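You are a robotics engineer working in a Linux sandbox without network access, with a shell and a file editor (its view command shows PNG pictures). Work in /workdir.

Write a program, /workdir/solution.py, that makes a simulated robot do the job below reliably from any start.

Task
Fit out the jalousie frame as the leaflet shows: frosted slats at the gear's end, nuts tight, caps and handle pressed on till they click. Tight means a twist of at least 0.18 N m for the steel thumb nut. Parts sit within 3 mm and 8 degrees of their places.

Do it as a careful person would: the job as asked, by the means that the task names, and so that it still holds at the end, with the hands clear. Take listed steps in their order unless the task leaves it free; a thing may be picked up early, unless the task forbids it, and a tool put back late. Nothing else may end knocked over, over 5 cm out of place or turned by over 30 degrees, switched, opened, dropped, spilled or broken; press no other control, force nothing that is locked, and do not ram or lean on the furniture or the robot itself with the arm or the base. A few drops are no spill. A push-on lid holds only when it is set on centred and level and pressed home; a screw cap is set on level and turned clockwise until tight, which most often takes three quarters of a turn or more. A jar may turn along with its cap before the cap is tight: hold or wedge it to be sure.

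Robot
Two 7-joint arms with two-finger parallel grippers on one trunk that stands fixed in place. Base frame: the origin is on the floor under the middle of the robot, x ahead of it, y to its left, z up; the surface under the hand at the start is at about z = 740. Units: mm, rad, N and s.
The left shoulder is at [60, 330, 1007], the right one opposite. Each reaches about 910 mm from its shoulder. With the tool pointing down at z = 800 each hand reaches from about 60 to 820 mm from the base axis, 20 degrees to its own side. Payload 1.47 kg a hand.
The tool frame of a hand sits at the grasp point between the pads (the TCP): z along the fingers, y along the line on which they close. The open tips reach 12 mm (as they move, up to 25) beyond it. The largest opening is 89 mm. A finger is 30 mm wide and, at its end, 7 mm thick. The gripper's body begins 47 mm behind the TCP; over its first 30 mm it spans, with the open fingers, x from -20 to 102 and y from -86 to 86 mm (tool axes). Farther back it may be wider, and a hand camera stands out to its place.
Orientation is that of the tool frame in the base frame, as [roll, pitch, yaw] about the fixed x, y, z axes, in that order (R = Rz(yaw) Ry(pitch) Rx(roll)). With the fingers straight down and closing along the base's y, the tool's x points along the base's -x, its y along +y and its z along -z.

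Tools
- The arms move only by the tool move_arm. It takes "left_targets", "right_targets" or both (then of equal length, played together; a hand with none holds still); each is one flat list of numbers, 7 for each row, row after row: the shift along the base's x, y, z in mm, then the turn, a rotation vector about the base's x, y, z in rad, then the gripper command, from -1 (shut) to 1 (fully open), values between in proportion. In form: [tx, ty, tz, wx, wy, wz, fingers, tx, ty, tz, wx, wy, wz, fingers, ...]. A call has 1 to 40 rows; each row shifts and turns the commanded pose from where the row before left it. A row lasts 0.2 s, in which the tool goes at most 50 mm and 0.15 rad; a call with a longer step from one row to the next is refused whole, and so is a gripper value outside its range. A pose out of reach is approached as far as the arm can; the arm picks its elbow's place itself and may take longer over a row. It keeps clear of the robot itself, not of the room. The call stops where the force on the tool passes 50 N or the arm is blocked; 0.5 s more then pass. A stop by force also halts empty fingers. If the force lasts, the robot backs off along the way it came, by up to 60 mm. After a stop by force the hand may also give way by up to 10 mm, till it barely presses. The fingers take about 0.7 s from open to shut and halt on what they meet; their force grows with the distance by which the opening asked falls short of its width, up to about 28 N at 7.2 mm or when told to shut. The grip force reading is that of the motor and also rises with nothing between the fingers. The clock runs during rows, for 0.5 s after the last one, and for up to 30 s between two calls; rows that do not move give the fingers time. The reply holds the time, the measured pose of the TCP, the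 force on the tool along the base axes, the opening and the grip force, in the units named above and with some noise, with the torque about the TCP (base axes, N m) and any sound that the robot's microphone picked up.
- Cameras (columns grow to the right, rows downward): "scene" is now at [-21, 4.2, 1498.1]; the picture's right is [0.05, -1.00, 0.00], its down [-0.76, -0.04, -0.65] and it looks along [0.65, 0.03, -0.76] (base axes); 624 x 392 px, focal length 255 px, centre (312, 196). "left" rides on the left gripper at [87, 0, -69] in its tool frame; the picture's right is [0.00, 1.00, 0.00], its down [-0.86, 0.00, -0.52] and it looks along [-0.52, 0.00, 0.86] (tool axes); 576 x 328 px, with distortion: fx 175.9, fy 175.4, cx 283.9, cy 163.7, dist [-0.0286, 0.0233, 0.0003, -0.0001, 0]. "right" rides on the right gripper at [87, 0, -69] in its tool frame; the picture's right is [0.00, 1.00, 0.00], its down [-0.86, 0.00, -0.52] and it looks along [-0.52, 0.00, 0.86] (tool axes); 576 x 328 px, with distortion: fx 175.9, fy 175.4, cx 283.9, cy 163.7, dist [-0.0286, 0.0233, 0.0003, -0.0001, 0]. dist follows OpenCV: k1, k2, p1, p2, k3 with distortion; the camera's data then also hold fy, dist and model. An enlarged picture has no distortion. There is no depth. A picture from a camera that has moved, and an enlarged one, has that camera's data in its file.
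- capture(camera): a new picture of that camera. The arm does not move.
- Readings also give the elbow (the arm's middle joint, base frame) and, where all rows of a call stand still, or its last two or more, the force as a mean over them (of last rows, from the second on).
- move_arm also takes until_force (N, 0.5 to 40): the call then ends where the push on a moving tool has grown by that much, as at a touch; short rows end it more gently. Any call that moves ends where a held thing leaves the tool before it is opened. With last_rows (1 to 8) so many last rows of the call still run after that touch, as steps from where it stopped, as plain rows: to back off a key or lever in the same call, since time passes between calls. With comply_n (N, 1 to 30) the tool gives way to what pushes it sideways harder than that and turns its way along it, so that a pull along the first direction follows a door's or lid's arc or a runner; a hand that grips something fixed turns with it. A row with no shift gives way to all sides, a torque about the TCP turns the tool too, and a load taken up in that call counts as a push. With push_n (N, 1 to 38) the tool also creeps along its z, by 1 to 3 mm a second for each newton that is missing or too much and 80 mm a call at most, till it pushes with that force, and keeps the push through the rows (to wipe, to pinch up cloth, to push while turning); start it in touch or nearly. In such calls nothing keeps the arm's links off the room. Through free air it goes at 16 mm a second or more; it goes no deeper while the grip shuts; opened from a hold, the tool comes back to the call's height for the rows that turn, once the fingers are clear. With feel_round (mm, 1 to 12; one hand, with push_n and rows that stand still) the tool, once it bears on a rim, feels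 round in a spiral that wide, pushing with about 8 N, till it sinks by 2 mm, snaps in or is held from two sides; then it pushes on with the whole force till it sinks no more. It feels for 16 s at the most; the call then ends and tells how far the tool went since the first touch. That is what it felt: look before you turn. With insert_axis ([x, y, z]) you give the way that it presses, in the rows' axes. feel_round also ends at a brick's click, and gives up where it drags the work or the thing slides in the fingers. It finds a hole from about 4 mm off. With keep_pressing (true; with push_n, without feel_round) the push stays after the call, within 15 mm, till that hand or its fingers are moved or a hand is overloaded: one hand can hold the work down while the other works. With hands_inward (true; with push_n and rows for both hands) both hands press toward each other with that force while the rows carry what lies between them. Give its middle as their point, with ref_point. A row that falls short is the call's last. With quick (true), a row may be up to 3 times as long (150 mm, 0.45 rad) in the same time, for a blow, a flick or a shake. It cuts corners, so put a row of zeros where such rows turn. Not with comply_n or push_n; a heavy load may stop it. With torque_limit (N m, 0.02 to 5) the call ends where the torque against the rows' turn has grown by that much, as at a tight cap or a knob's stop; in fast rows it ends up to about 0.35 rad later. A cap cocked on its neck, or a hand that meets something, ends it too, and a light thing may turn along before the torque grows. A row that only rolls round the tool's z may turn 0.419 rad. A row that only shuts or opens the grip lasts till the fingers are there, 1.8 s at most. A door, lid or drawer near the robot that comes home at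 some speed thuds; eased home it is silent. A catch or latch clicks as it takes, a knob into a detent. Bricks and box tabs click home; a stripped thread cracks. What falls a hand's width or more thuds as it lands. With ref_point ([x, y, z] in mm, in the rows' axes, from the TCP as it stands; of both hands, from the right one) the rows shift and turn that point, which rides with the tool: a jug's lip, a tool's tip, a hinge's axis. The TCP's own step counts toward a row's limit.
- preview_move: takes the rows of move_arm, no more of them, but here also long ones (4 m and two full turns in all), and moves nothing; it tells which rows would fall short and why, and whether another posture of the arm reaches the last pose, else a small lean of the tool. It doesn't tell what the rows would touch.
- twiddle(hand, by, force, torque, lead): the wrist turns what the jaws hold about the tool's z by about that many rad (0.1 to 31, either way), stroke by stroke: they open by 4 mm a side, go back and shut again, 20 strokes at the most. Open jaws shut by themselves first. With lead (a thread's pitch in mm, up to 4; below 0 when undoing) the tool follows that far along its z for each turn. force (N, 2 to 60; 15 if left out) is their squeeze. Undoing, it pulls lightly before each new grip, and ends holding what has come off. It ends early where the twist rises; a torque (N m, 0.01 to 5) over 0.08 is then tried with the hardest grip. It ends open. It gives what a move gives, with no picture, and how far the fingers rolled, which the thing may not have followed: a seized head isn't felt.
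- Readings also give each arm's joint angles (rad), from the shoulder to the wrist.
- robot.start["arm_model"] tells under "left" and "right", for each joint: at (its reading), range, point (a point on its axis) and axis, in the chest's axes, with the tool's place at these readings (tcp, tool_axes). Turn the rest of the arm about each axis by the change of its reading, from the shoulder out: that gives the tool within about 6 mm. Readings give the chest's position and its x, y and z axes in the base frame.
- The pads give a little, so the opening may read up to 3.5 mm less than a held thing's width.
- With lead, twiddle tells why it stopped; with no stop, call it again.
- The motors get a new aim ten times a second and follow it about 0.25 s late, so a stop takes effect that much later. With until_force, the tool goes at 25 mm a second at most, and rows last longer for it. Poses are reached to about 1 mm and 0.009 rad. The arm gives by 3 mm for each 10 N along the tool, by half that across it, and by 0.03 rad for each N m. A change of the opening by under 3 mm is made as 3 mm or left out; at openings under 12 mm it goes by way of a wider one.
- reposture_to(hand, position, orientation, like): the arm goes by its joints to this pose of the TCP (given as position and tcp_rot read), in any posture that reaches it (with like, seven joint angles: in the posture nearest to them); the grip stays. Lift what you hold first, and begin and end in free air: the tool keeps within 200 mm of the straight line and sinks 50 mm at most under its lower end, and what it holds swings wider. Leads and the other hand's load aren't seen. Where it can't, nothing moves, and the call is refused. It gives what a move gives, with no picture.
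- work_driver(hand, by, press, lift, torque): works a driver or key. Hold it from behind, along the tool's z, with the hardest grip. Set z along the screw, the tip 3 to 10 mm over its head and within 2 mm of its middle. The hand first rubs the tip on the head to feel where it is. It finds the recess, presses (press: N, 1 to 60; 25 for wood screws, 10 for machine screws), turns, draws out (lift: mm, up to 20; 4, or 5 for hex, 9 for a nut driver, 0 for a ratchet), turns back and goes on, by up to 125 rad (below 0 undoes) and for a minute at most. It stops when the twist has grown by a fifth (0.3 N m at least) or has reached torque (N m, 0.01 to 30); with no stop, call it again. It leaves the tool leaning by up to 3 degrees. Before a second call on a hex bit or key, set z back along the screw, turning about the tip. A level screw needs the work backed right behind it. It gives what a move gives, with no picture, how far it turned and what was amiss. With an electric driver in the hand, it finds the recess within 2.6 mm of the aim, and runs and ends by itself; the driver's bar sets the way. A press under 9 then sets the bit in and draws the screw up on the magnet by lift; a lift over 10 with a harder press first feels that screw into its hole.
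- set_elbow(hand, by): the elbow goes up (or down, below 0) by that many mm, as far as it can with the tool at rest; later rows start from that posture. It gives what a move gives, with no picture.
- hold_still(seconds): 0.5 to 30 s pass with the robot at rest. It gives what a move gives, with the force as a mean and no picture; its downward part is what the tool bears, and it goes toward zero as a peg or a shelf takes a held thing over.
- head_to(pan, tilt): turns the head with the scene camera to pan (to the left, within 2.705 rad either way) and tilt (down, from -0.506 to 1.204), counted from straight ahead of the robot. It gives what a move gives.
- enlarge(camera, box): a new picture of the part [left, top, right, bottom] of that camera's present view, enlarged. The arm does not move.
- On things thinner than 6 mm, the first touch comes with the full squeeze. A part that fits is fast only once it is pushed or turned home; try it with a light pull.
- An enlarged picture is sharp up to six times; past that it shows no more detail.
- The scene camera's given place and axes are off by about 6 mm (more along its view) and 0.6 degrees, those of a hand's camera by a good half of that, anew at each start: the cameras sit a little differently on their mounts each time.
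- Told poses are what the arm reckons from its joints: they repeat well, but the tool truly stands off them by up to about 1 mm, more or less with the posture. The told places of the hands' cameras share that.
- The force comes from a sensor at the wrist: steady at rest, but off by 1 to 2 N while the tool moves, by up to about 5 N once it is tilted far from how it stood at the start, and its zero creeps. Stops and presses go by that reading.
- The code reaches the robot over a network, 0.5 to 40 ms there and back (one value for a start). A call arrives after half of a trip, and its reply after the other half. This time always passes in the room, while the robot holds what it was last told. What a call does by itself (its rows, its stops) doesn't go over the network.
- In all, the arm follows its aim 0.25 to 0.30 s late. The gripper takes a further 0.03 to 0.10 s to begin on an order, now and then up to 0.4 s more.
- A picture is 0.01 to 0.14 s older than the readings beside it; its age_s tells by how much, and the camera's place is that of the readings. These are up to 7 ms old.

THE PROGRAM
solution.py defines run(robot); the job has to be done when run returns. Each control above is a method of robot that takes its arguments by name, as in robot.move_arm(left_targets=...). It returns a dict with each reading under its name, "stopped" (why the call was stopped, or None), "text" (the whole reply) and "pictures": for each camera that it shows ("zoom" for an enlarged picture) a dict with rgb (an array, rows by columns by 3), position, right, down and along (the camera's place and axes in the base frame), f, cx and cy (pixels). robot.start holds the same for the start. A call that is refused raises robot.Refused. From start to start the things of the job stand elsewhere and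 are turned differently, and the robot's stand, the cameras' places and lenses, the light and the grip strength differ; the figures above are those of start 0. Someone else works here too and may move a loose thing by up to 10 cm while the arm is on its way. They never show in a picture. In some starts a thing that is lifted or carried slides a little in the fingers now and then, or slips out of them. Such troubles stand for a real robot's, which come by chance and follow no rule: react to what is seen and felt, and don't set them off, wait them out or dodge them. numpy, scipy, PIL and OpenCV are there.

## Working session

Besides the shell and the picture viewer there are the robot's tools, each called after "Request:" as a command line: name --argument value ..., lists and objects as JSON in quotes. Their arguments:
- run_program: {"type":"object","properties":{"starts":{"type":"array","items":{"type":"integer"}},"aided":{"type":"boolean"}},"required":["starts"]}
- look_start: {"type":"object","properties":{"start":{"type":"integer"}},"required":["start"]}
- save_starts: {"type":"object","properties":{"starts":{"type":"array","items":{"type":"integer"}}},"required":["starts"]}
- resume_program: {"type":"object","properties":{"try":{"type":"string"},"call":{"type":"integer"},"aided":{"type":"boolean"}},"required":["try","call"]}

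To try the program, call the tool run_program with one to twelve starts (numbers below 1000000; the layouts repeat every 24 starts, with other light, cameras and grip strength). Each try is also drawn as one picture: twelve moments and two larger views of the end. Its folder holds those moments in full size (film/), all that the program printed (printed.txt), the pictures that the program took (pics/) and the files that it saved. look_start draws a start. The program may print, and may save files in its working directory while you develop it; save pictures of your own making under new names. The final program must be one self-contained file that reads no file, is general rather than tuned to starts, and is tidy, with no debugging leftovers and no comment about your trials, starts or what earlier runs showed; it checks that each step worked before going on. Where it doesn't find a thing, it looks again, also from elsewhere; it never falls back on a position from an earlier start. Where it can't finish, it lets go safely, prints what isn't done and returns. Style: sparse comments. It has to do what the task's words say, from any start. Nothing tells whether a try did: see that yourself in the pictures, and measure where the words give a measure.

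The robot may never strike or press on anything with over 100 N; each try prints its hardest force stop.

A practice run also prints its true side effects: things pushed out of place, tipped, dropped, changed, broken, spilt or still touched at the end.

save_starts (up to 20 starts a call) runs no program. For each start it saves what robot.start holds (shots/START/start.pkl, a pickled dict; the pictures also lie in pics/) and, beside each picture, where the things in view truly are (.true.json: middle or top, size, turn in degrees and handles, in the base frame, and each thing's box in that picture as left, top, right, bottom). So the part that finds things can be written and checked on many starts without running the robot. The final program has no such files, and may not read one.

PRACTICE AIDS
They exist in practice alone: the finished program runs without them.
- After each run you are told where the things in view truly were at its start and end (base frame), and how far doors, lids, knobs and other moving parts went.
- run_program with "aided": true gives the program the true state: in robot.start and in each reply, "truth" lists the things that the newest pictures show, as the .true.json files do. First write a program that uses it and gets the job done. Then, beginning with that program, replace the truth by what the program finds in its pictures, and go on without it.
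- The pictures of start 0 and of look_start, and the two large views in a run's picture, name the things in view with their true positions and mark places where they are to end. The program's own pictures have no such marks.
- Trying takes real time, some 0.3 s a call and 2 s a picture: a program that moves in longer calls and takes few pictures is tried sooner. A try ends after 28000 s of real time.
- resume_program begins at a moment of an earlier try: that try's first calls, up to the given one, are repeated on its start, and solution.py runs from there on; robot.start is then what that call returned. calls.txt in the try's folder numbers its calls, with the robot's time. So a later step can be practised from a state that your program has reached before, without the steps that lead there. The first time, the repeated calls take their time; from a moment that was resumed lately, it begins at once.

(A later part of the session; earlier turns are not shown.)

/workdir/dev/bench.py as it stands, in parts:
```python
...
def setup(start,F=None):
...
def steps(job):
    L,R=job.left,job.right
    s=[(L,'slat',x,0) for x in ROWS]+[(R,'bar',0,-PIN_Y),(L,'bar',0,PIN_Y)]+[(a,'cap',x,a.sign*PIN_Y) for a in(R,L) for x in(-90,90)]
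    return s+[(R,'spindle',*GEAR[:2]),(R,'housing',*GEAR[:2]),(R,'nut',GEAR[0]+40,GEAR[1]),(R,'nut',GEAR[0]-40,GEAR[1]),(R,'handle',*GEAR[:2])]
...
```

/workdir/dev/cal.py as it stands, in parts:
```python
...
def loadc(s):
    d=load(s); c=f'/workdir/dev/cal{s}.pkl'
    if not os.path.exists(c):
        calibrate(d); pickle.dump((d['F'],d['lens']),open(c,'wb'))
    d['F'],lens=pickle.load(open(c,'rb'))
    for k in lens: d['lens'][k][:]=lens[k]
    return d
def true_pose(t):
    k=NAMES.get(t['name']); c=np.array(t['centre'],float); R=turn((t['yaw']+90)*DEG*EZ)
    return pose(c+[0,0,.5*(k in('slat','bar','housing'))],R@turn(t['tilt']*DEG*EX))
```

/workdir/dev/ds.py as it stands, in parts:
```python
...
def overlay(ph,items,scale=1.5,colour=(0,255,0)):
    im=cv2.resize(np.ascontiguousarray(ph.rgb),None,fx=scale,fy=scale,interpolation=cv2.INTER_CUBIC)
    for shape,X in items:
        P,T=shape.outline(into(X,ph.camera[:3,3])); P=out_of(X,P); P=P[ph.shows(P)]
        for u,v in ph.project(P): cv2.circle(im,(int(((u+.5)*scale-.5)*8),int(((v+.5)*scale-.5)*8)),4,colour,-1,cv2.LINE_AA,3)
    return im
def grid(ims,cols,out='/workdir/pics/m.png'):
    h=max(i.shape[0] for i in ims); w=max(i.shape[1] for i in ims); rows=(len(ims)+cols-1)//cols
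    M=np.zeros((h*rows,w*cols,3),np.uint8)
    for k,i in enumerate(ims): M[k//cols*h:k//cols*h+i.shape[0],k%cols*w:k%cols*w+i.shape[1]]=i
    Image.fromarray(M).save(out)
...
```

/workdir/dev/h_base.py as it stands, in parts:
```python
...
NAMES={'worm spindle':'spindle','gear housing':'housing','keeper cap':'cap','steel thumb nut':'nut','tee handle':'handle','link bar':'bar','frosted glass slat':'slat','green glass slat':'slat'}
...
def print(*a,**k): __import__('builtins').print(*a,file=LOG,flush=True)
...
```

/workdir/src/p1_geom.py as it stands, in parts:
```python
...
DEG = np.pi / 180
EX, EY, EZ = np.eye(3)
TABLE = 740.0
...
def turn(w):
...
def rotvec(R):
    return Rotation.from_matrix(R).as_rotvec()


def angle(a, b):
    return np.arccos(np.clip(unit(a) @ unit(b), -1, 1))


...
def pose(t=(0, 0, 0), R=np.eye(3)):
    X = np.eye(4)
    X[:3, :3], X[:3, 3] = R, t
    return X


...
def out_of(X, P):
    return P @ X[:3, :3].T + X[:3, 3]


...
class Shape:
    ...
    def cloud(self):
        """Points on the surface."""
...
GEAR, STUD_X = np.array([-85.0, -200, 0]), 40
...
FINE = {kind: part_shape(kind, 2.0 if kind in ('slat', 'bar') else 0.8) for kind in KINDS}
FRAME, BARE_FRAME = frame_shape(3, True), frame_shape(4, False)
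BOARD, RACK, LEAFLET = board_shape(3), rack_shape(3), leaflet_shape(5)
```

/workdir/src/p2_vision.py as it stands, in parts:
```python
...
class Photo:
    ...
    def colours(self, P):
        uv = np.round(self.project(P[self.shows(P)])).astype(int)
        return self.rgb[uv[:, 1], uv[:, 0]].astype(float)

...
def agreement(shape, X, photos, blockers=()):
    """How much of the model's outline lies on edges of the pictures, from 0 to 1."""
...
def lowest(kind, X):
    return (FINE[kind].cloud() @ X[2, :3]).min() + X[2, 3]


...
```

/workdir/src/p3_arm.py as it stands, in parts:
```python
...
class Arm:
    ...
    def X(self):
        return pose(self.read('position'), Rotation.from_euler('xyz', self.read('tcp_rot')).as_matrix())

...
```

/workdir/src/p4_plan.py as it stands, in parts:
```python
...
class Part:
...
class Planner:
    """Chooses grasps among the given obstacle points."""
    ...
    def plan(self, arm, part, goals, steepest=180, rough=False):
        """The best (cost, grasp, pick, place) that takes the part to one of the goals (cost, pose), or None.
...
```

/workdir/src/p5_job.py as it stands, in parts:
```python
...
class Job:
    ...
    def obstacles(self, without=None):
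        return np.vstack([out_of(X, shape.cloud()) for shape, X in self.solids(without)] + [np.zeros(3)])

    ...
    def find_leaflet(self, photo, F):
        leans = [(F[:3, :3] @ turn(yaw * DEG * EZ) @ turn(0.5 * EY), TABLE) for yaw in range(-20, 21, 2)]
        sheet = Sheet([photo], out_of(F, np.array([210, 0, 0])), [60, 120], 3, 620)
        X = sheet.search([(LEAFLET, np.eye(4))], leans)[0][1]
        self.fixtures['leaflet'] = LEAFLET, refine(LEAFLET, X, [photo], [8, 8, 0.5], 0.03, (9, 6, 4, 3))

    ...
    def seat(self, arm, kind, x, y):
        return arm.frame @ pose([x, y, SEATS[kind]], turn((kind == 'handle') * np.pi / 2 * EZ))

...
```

View /workdir/pics/m.png

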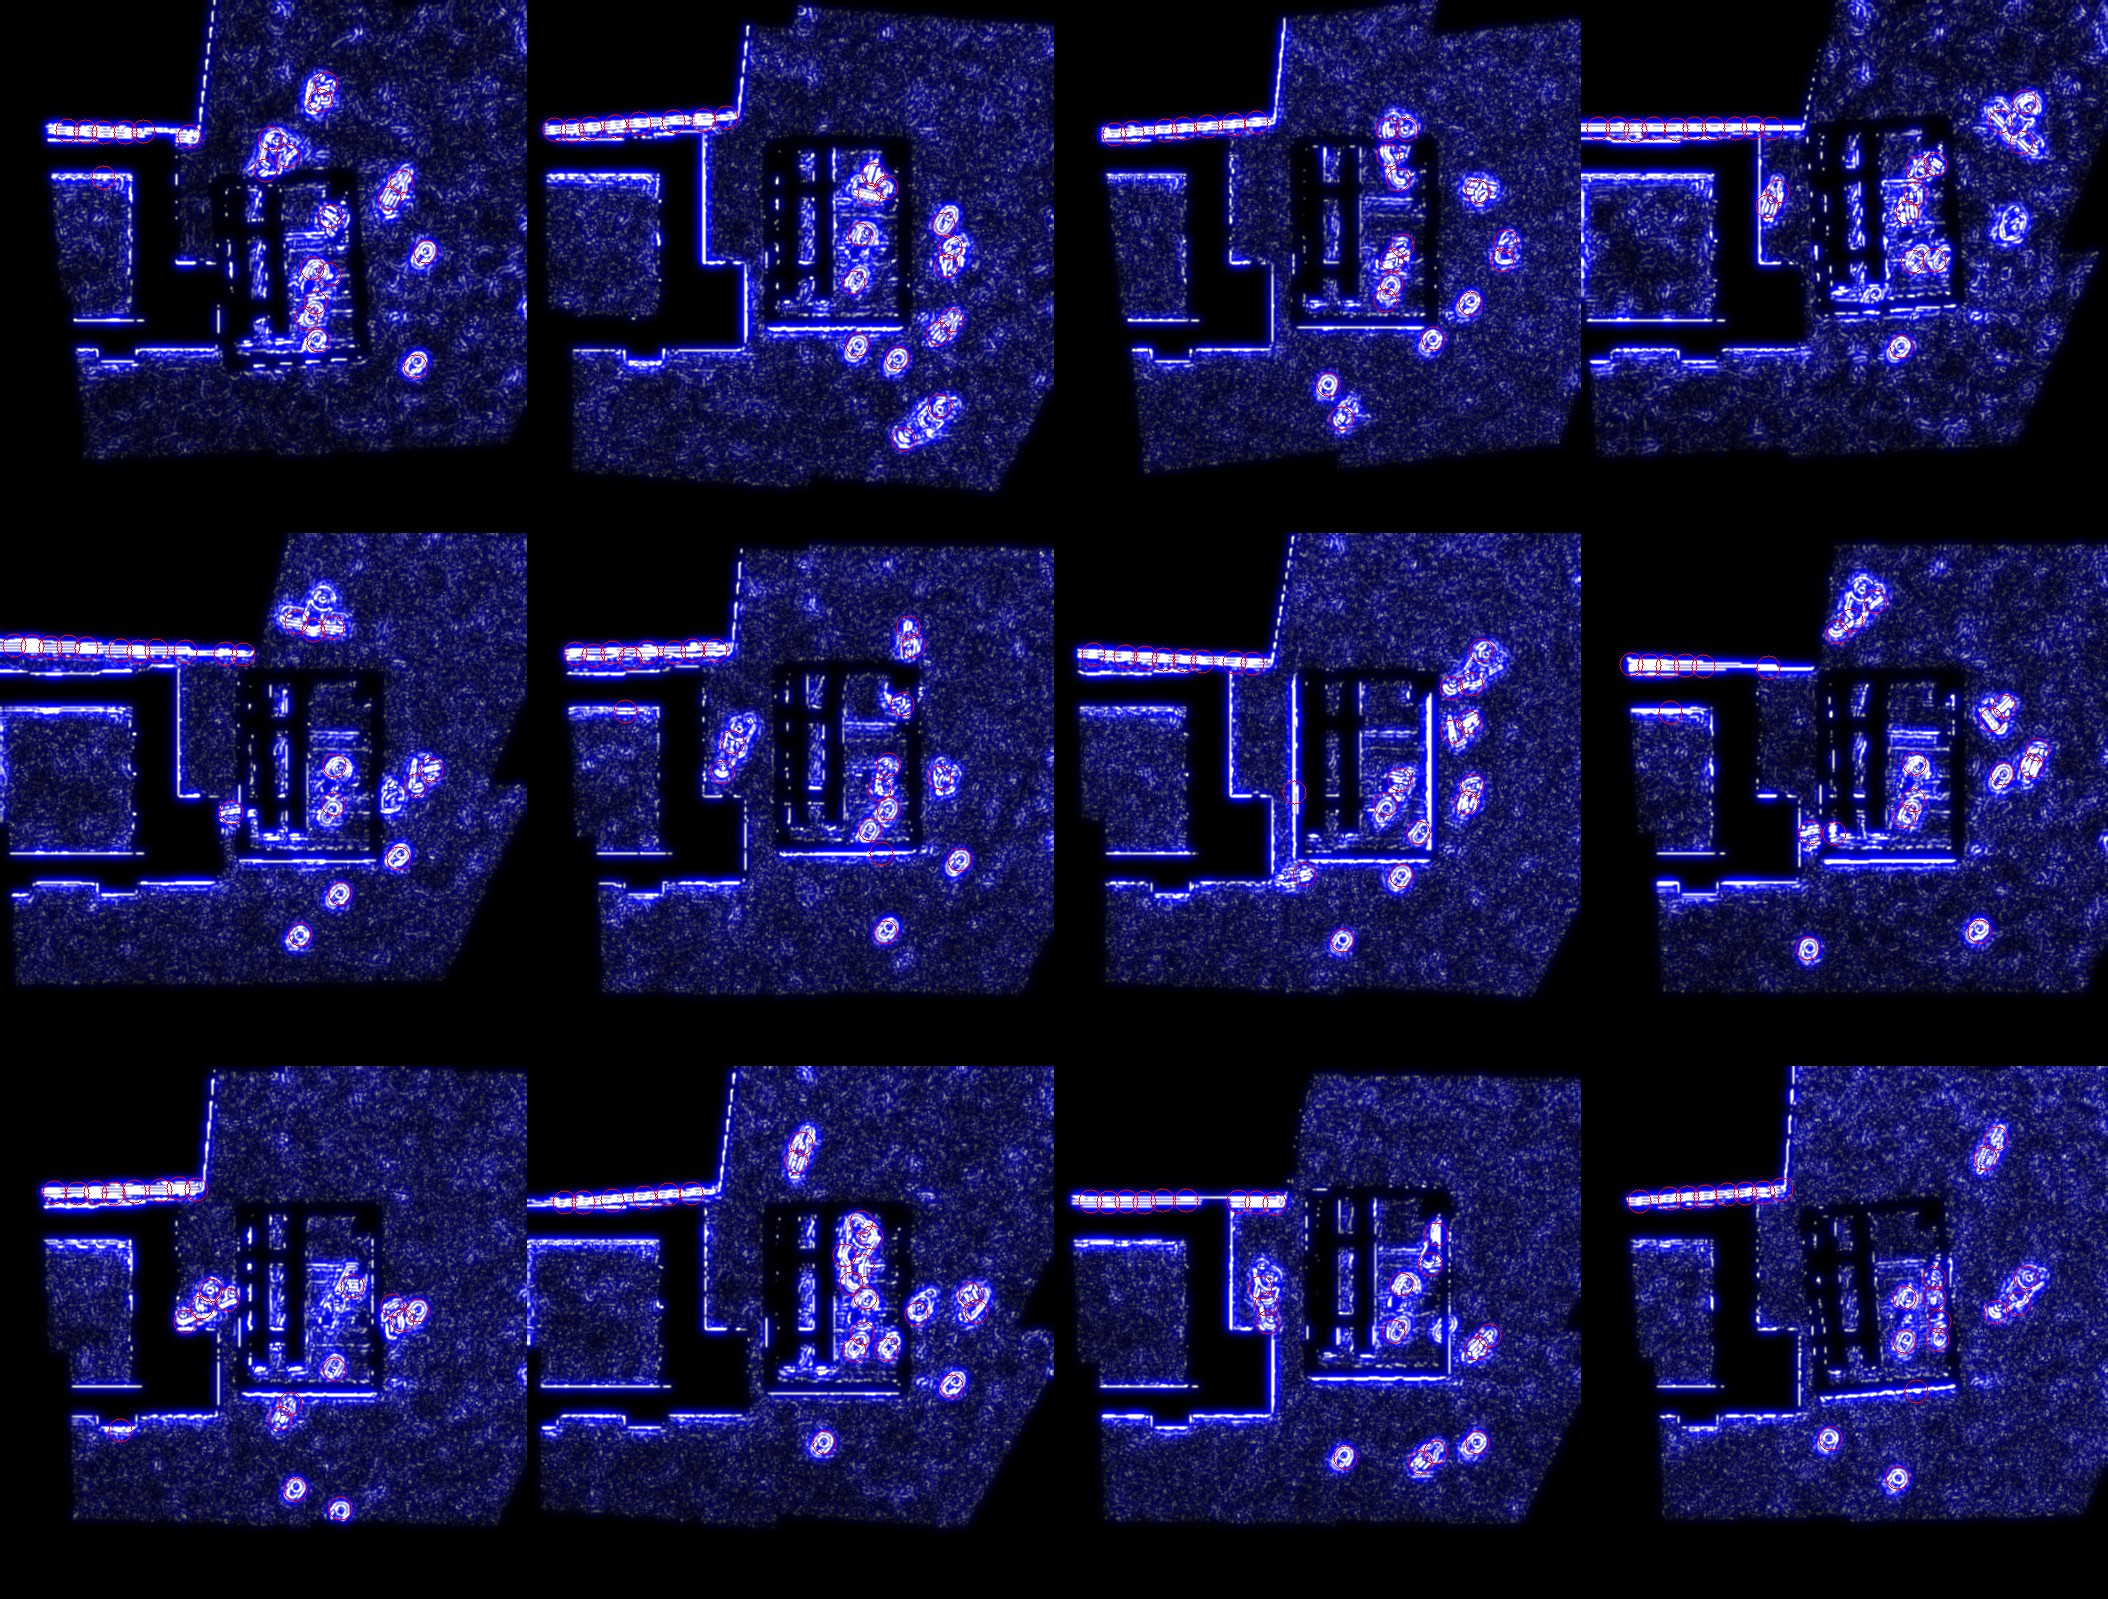

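```bash
cd /workdir/dev; cat > t_leaf.py <<'E'
from cal import *
ims=[]
for s in (0,4,7,10):
    d=loadc(s); F=d['F']; ph=d['get']('scene')[0]
    job=type('J',(),{})(); job.fixtures={}; Job.find_leaflet(job,ph,F); X=job.fixtures['leaflet'][1]
    tl=[x for x in d['truth'] if 'leaflet' in x['name']][0]
    print(X[:3,3],rotvec(X[:3,:3])/DEG,tl['centre'],tl['yaw'],agreement(LEAFLET,X,[ph]))
    ims.append(overlay(ph,[(LEAFLET,X),(FRAME,F)],1.5))
grid(ims,2)
E
OMP_NUM_THREADS=1 python3 t_leaf.py
```

```text
[847.45  87.04 740.06] [ 1.61 28.59 -2.06] [938.0, 81.0, 873.0] -94.0 0.8408062886248079
[ 868.09 -105.4   740.03] [-0.18 28.45 -2.69] [959.0, -97.0, 873.0] -91.0 0.5136621865004612
[843.21  32.01 739.83] [-1.36 31.51 -2.45] [934.0, 35.0, 873.0] -90.0 0.6629082948506125
[838.07 -13.95 739.86] [ 0.11 30.88 -0.15] [927.0, -10.0, 873.0] -90.0 0.6734734489824385
```

View /workdir/pics/m.png

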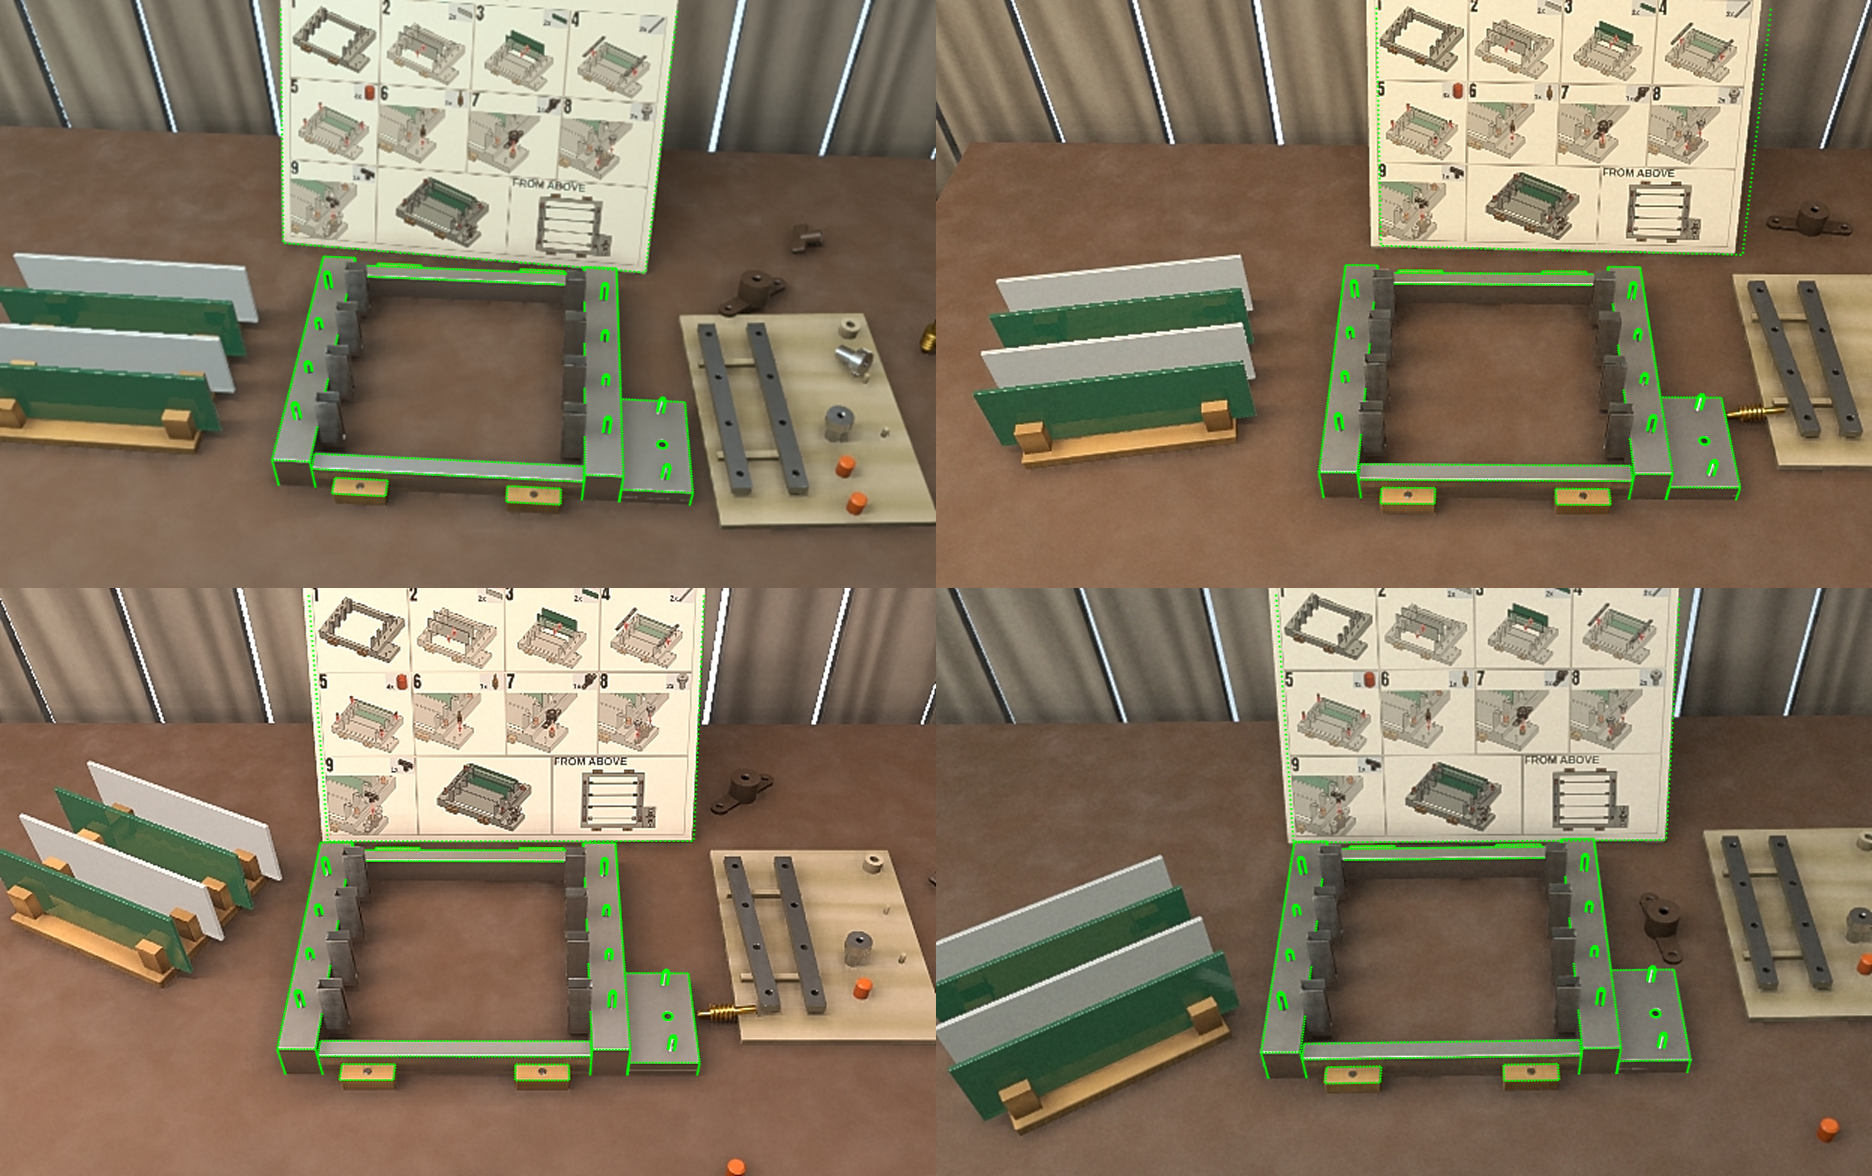

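```bash
cd /workdir/dev; cat > t_col.py <<'E'
from cal import *
J=np.array([[x,y,40] for x in range(-130,131,10) for y in(-153,-135,135,153)],float)
rows={}
for s in range(12):
    d=loadc(s); F=d['F']; T=d['truth']
    for cam,ref,phs in(('scene',d['get']('scene'),lambda t:d['get']('scene_tile')),('right',d['get']('calib','right'),lambda t:d['get'](('close',t['name'],tuple(t['centre']))))):
        w=np.median(np.vstack([p.colours(out_of(F,J)) for p in ref]),0)
        rows.setdefault((cam,'white'),[]).append(np.r_[w[0],w[1]/w[0],w[2]/w[0]])
        def add(k,P,ph):
            c=np.vstack([p.colours(P) for p in ph]+[np.zeros((0,3))])
            if len(c)>3: c=(c+2)/w; rows.setdefault((cam,k),[]).append(np.median(np.c_[c[:,0],c[:,1]/c[:,0],c[:,2]/c[:,0]],0))
        add('table',out_of(F,np.array([[x,y,0] for x in range(-60,61,20) for y in range(-60,61,20)],float)),ref)
        for t in T:
            k=NAMES.get(t['name'])
            if k and k!='slat': add(k,out_of(true_pose(t),FINE[k].cloud()*(.7 if k=='bar' else .3)),phs(t))
            if 'board' in t['name']: add('board',out_of(true_pose(t),np.array([[x,52,-2] for x in range(-40,41,10)],float)),d['get']('scene_tile') if cam=='scene' else d['get']('tile'))
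for k,v in sorted(rows.items()):
    v=np.array(v); print(k,len(v),'r',np.percentile(v[:,0],[0,10,50,90,100]),'g/r',np.percentile(v[:,1],[0,10,50,90,100]),'b/r',np.percentile(v[:,2],[0,10,50,90,100]))
E
OMP_NUM_THREADS=1 python3 t_col.py
```

```text
('right', 'bar') 24 r [0.61 0.67 0.77 0.94 0.98] g/r [0.96 0.97 0.99 1.   1.01] b/r [0.91 0.93 0.99 1.01 1.01]
('right', 'board') 12 r [0.74 0.74 0.78 0.99 1.08] g/r [0.89 0.9  0.91 0.92 0.92] b/r [0.7  0.71 0.73 0.74 0.75]
('right', 'cap') 41 r [1.01 1.13 1.27 1.54 1.62] g/r [0.49 0.5  0.53 0.57 0.58] b/r [0.25 0.27 0.32 0.36 0.39]
('right', 'handle') 12 r [0.39 0.4  0.47 0.55 0.6 ] g/r [0.78 0.79 0.84 0.85 0.86] b/r [0.62 0.62 0.71 0.76 0.76]
('right', 'housing') 12 r [0.38 0.43 0.5  0.57 0.61] g/r [0.78 0.8  0.82 0.84 0.86] b/r [0.61 0.64 0.68 0.73 0.77]
('right', 'nut') 24 r [0.47 0.66 0.87 1.18 1.44] g/r [0.94 0.96 0.99 1.01 1.07] b/r [0.87 0.91 0.98 1.04 1.1 ]
('right', 'spindle') 11 r [0.49 0.51 0.9  1.05 1.05] g/r [0.61 0.65 0.69 0.72 0.74] b/r [0.12 0.17 0.24 0.26 0.27]
('right', 'table') 12 r [0.59 0.62 0.68 0.73 0.79] g/r [0.78 0.79 0.81 0.82 0.83] b/r [0.65 0.66 0.68 0.72 0.73]
('right', 'white') 12 r [139.5  148.85 179.5  202.75 226.  ] g/r [0.9  0.92 0.93 0.97 0.99] b/r [0.81 0.83 0.86 0.91 0.93]
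('scene', 'bar') 24 r [0.61 0.63 0.7  0.78 0.83] g/r [1.   1.   1.01 1.03 1.05] b/r [1.01 1.02 1.06 1.09 1.15]
('scene', 'board') 12 r [1.07 1.11 1.15 1.19 1.22] g/r [0.91 0.92 0.93 0.95 0.95] b/r [0.74 0.76 0.77 0.79 0.79]
('scene', 'cap') 48 r [1.2  1.29 1.67 1.89 1.96] g/r [0.45 0.48 0.51 0.54 0.56] b/r [0.13 0.19 0.24 0.29 0.34]
('scene', 'handle') 12 r [0.54 0.55 0.67 0.73 0.74] g/r [0.8  0.81 0.84 0.85 0.87] b/r [0.65 0.66 0.74 0.75 0.81]
('scene', 'housing') 12 r [0.42 0.49 0.49 0.71 0.72] g/r [0.79 0.79 0.8  0.81 0.82] b/r [0.62 0.63 0.65 0.69 0.7 ]
('scene', 'nut') 24 r [0.6  0.81 0.95 1.49 1.87] g/r [0.91 0.92 0.95 1.03 1.07] b/r [0.78 0.79 0.91 1.07 1.19]
('scene', 'spindle') 12 r [0.56 0.66 0.82 1.04 1.14] g/r [0.65 0.67 0.69 0.72 0.75] b/r [0.15 0.15 0.19 0.25 0.3 ]
('scene', 'table') 12 r [0.86 0.89 0.92 0.96 0.97] g/r [0.79 0.8  0.81 0.82 0.82] b/r [0.67 0.69 0.71 0.72 0.73]
('scene', 'white') 12 r [113.   119.5  131.5  145.35 153.  ] g/r [0.87 0.87 0.91 0.97 0.98] b/r [0.71 0.73 0.8  0.88 0.9 ]
```

```bash
cd /workdir/dev; cat > t_h2.py <<'E'
from bench import *
job=setup(5); R=job.right
part=[p for p in job.parts if p.kind=='handle'][0]
for arm,k,x,y in steps(job)[:-1]:
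    c=[p for p in job.parts if p.kind==k and not p.fitted][0]; c.X,c.fitted=job.seat(arm,k,x,y),True
G=job.seat(R,'handle',*GEAR[:2]); pl=Planner(job.obstacles(part))
def d(f): return '   -        ' if not f else '%4.1f w%d %2.0f/%2.0f'%(f[0],f[1].width,angle(f[2].T[:3,2],-EZ)/DEG,angle(f[3].T[:3,2],-EZ)/DEG)
for patch in ((495,-497),(420,-380),(560,-400)):
  laid=lambda R:pose(np.r_[patch,TABLE-lowest('handle',pose(R=R))],R)
  stand=[(0,laid(turn(a*DEG*EZ))) for a in range(0,180,30)]
  print(patch)
  for yaw in range(0,360,20):
    o=[]
    for tilt in(92,112):
        P=Part('handle',laid(turn(yaw*DEG*EZ)@turn(tilt*DEG*EX)))
        o+=[d(pl.plan(R,P,[(0,G)],75)),d(pl.plan(R,P,stand))]
    print(yaw,P.X[:2,2],*o,sep=' | ',flush=True)
E
OMP_NUM_THREADS=1 python3 t_h2.py
```

```text
(495, -497)
0 | [ 0.   -0.93] |  4.9 w48 22/70 |  5.5 w48 32/60 |  7.6 w48 42/70 |  8.5 w48 67/45
20 | [ 0.32 -0.87] |  5.1 w48 27/65 |  5.5 w48 32/60 |  7.6 w48 42/70 |  8.7 w48 67/45
40 | [ 0.6  -0.71] |  5.1 w48 27/65 |  5.5 w48 32/60 |  7.6 w48 42/70 |    -        
60 | [ 0.8  -0.46] |  5.0 w48 27/65 |  5.5 w48 32/60 |  7.6 w48 42/70 |    -        
80 | [ 0.91 -0.16] |  5.0 w48 27/65 |  5.5 w48 32/60 |  7.6 w48 42/70 |    -        
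100 | [0.91 0.16] |  5.1 w48 27/65 |  5.5 w48 32/60 |  7.6 w48 42/70 |    -        
120 | [0.8  0.46] |  5.1 w48 27/65 |  5.5 w48 32/60 |  7.9 w48 42/70 |  8.8 w48 67/45
140 | [0.6  0.71] |  4.9 w48 22/70 |  5.5 w48 32/60 |    -         |    -        
160 | [0.32 0.87] |  5.0 w48 22/70 |  5.6 w48 32/60 |  8.0 w48 42/70 |  8.5 w48 67/45
180 | [0.   0.93] |  5.1 w48 22/70 |  5.6 w48 32/60 |  7.7 w48 42/70 |  8.6 w48 67/45
200 | [-0.32  0.87] |  5.1 w48 22/70 |  6.0 w48 27/65 |    -         |    -        
220 | [-0.6   0.71] |  5.9 w48 22/70 |  5.9 w48 47/45 |    -         |    -        
240 | [-0.8   0.46] |  5.9 w48 22/70 |  6.1 w48 47/45 |    -         |    -        
260 | [-0.91  0.16] |  5.9 w48 22/70 |  6.1 w48 47/45 |    -         |    -        
280 | [-0.91 -0.16] |  5.2 w48 22/70 |  5.9 w48 47/45 |    -         |    -        
300 | [-0.8  -0.46] |  5.1 w48 22/70 |  5.9 w48 27/65 |    -         |    -        
320 | [-0.6  -0.71] |  5.0 w48 22/70 |  5.6 w48 32/60 |  7.7 w48 42/70 |  8.6 w48 67/45
340 | [-0.32 -0.87] |  5.0 w48 22/70 |  5.6 w48 32/60 |  7.7 w48 42/70 |  8.5 w48 67/45
(420, -380)
0 | [ 0.   -0.93] |  5.1 w48 27/65 |  5.7 w48 32/60 |  7.6 w48 42/70 |  8.6 w48 67/45
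20 | [ 0.32 -0.87] |  5.1 w48 27/65 |  5.7 w48 32/60 |  7.6 w48 42/70 |  8.6 w48 67/45
40 | [ 0.6  -0.71] |  5.1 w48 27/65 |  5.7 w48 32/60 |  7.6 w48 42/70 |  8.6 w48 67/45
60 | [ 0.8  -0.46] |  5.1 w48 27/65 |  5.7 w48 32/60 |  7.6 w48 42/70 |    -        
80 | [ 0.91 -0.16] |  5.0 w48 27/65 |  5.6 w48 32/60 |  8.6 w48 42/70 |    -        
100 | [0.91 0.16] |  5.0 w48 27/65 |  5.7 w48 32/60 |  8.6 w48 42/70 |    -        
120 | [0.8  0.46] |  5.1 w48 27/65 |  5.7 w48 32/60 |  7.6 w48 42/70 |  8.6 w48 67/45
140 | [0.6  0.71] |  5.1 w48 27/65 |  5.7 w48 32/60 |  7.6 w48 42/70 |  8.6 w48 67/45
160 | [0.32 0.87] |  5.1 w48 27/65 |  5.7 w48 32/60 |  7.6 w48 42/70 |    -        
180 | [0.   0.93] |  5.0 w48 22/70 |  5.7 w48 32/60 |  7.6 w48 42/70 |  8.6 w48 67/45
200 | [-0.32  0.87] |  5.1 w48 22/70 |  5.8 w48 32/60 |  7.6 w48 42/70 |  8.7 w48 67/45
220 | [-0.6   0.71] |  5.2 w48 22/70 |  8.0 w48 62/30 | 10.4 w48 67/45 |  9.4 w48 67/45
240 | [-0.8   0.46] |  7.0 w48 22/70 |  7.0 w48 62/30 |    -         |    -        
260 | [-0.91  0.16] |    -         |    -         |    -         |    -        
280 | [-0.91 -0.16] |  6.2 w48 22/70 |    -         |    -         |    -        
300 | [-0.8  -0.46] |  6.4 w48 62/30 |  6.3 w48 47/45 |    -         |    -        
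320 | [-0.6  -0.71] |  5.1 w48 22/70 |  5.8 w48 32/60 |    -         |    -        
340 | [-0.32 -0.87] |  5.0 w48 22/70 |  5.7 w48 32/60 |  7.6 w48 42/70 |  8.6 w48 67/45
(560, -400)
0 | [ 0.   -0.93] |    -         |    -         |    -         |    -        
20 | [ 0.32 -0.87] |    -         |    -         |    -         |    -        
40 | [ 0.6  -0.71] |    -         |    -         |    -         |    -        
60 | [ 0.8  -0.46] |    -         |    -         |    -         |    -        
80 | [ 0.91 -0.16] |    -         |    -         |    -         |    -        
100 | [0.91 0.16] |    -         |    -         |    -         |    -        
120 | [0.8  0.46] |  7.4 w48 32/60 |  8.7 w48 37/55 |    -         |    -        
140 | [0.6  0.71] |    -         |    -         |    -         |    -        
160 | [0.32 0.87] |    -         |    -         |    -         |    -        
180 | [0.   0.93] |    -         |    -         |    -         |    -        
200 | [-0.32  0.87] |    -         |    -         |    -         |    -        
220 | [-0.6   0.71] |    -         |    -         |    -         |    -        
240 | [-0.8   0.46] |    -         |    -         |    -         |    -        
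260 | [-0.91  0.16] |  7.5 w48 62/30 |  7.4 w48 62/30 |    -         |    -        
280 | [-0.91 -0.16] |  6.2 w48 27/65 |  5.9 w48 47/45 |    -         |    -        
300 | [-0.8  -0.46] |  5.6 w48 22/70 |  6.1 w48 57/35 |    -         |    -        
320 | [-0.6  -0.71] |  5.7 w48 32/60 |  5.6 w48 32/60 |  8.0 w48 42/70 |    -        
340 | [-0.32 -0.87] |    -         |    -         |    -         |    -        
```

```bash
cd /workdir/runs; for s in 5 4; do echo "## $s"; sed -n '/===== handle/,$p' 017_start$s/log.txt | cut -c1-230; done; sed -n '/===== handle/,$p' 017_start0/log.txt
```

```text
## 5
[ 395.4] ===== handle -85.0 -200.0 cpu 45
[ 402.4] examine handle 0.75 [ 777.27 -394.73  756.1 ] 91.58927440172285
[ 402.4] plan handle right stage cost 10.1 leans 9/8 w 48 slack 18/11 [-7.    0.   20.52] [0.  0.  8.5] [ 495.04 -497.26  769.11] [-0.   -0.14 -0.99]
[ 412.5] hover 0.71 [-1.    0.03  0.05] [-0.13  0.02 -1.17]
[ 418.7] grip 48.4 48 [0.24 0.17 0.53] [-0.3  0.2 -0.5]
[ 424.9] held 0.7 [ 0.35 -0.64  1.82] -0.3 48.4
[ 429.1] set down [ 0.01 -0.51  0.78]
[ 440.6] examine handle 0.65 [ 495.42 -484.49  747.52] 93.37390333249809
[ 440.6] plan handle right stage cost 8.9 leans 5/3 w 48 slack 18/11 [ 0.    0.   20.52] [0.  0.  8.5] [ 495.04 -492.11  768.31] [-0.   -0.05 -1.  ]
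[ 448.3] hover 0.68 [-0.09  0.89  0.06] [-0.11  0.09 -0.73]
[ 454.5] grip 48.4 48 [-0.11  0.47  0.18] [-0.4  0.2 -0.2]
[ 459.1] held 0.69 [-0.02 -1.04  0.57] 1.1 48.4
[ 463.5] set down [0.14 0.5  0.2 ]
[ 475.0] examine handle 0.64 [ 496.19 -484.05  747.78] 92.87254497311912
[ 475.0] plan handle right stage cost 11.0 leans 4/5 w 32 slack 18/11 [ 0.    0.   20.65] [0. 0. 0.] [ 493.24 -485.41  768.68] [ 0.09  0.03 -1.  ]
[ 483.1] hover 0.64 [-0.14  0.28  0.01] [ 0.    0.03 -0.29]
[ 489.4] grip 31.7 32 [ 0.09 -0.11  0.92] [-0.2  0.4 -0.3]
[ 494.1] held 0.69 [-0.89 -0.09 -1.22] -1.7 31.7
[ 498.7] set down [ 0.12  0.25 -1.23]
[ 509.4] examine handle 0.64 [ 494.91 -484.47  747.7 ] 92.99933574273746
[ 509.4] plan handle right stage cost 11.0 leans 4/5 w 32 slack 18/11 [ 0.    0.   20.65] [0. 0. 0.] [ 496.84 -485.41  768.68] [-0.09  0.03 -1.  ]
[ 517.2] hover 0.62 [-0.45  0.06 -0.  ] [-0.09 -0.05 -0.26]
[ 523.2] grip 31.7 32 [-0.23  0.05  0.1 ] [ 0.2  0.5 -0.2]
[ 527.7] held 0.67 [-0.7  -0.15 -0.16] 0.7 31.7
[ 532.3] set down [-0.02  0.16 -0.67]
## 4
[ 275.7] ===== handle -85.0 -200.0 cpu 29
[ 285.6] examine handle 0.55 [ 676.32 -568.72  749.2 ] 114.68104816526204
[ 285.6] plan handle right stage cost 8.3 leans 0/23 w 48 slack 18/11 [ 7.    0.   20.52] [0.  0.  8.5] [388.83  58.21 769.44] [-0.34  0.2  -0.92]
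[ 298.5] hover 0.61 [0.33 0.67 0.16] [ 0.43 -0.02 -0.43]
[ 304.7] grip 48.0 48 [-0.18  0.65  0.12] [0.3 0.5 0. ]
[ 315.0] held 0.72 [ 0.22 -0.28  1.02] -1.9 48.0
[ 318.8] set down [0.25 0.05 1.13]
[ 329.7] examine handle 0.66 [394.68  56.19 748.31] 92.2459645055242
[ 329.7] plan handle right stage cost 10.4 leans 4/5 w 32 slack 18/11 [ 0.    0.   20.65] [0. 0. 0.] [392.91  54.47 768.68] [ 0.09  0.01 -1.  ]
[ 337.9] hover 0.58 [ 0.23 -0.07  0.04] [ 0.01 -0.07 -0.92]
[ 344.1] grip 32.0 32 [ 0.4  -0.3   0.55] [0.2 0.4 0.3]
[ 349.0] held 0.64 [-0.07 -0.31  0.3 ] -0.1 32.0
[ 353.2] set down [ 0.15 -0.22  0.4 ]
[ 363.6] examine handle 0.69 [395.6   55.34 748.69] 93.39736374336988
[ 363.6] plan handle right stage cost 11.0 leans 7/5 w 32 slack 18/11 [-0.    0.   20.65] [0. 0. 0.] [392.91  54.47 768.68] [ 0.09  0.01 -1.  ]
[ 371.9] hover 0.58 [ 0.3   0.15 -0.07] [ 0.01 -0.08  1.33]
[ 378.1] grip 31.7 32 [ 0.24 -0.09 -0.23] [0.1 0.1 0.2]
[ 382.7] held 0.69 [-0.39 -0.36 -0.6 ] 1.5 31.7
[ 387.0] set down [-0.38 -0.32  0.03]
[ 397.4] examine handle 0.71 [394.05  54.5  748.69] 92.94326970845731
[ 397.4] plan handle right final cost 13.0 leans 44/50 w 16 slack 7/11 [11.    0.   21.09] [ 0.  0. -9.] [ 546.51 -225.3   801.09] [ 0.77 -0.   -0.64]
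[ 404.5] hover 0.62 [ 0.11 -0.21  0.05] [0.11 0.07 0.13]
[ 410.9] grip 16.3 16 [-0.    0.38  0.22] [0.  0.2 0.4]
[ 421.1] held 0.68 [ 0.19 -0.01  1.45] 0.5 16.3
[ 426.4] down 0 [ 0.03  0.32 -0.  ] [ 0.55 -0.16  2.85] [0.6 0.  0.8] 16.3
[ 431.2] check 0.01 [ 0.   -0.    3.18] [-0.02 -0.05  0.43]
[ 442.3] touch [ 0.46 -0.39 -8.42] [0.2 0.5 0.2] [ 0.  0. -1.]
[ 444.4] press 15 [  0.06  -0.39 -56.52] [0.  0.2 0.1] 0
[ 446.6] press 22 [  0.26  -0.29 -60.02] [-10.6  -1.9  22. ] 0
[ 448.7] press 30 [  0.26  -0.29 -60.02] [-14.7  -2.8  29.9] 0
[ 450.9] press 38 [  0.26  -0.29 -60.02] [-18.8  -3.7  37.7] 0
[ 456.5] check 0.04 [-0.01 -0.02 11.37] [-0.03 -0.05  0.49]
[ 212.0] ===== handle -85.0 -200.0 cpu 25
[ 220.2] examine handle 0.7 [ 894.   -310.83  750.42] 112.22898664925634
[ 220.2] TROUBLE there is no way to grip the handle
```

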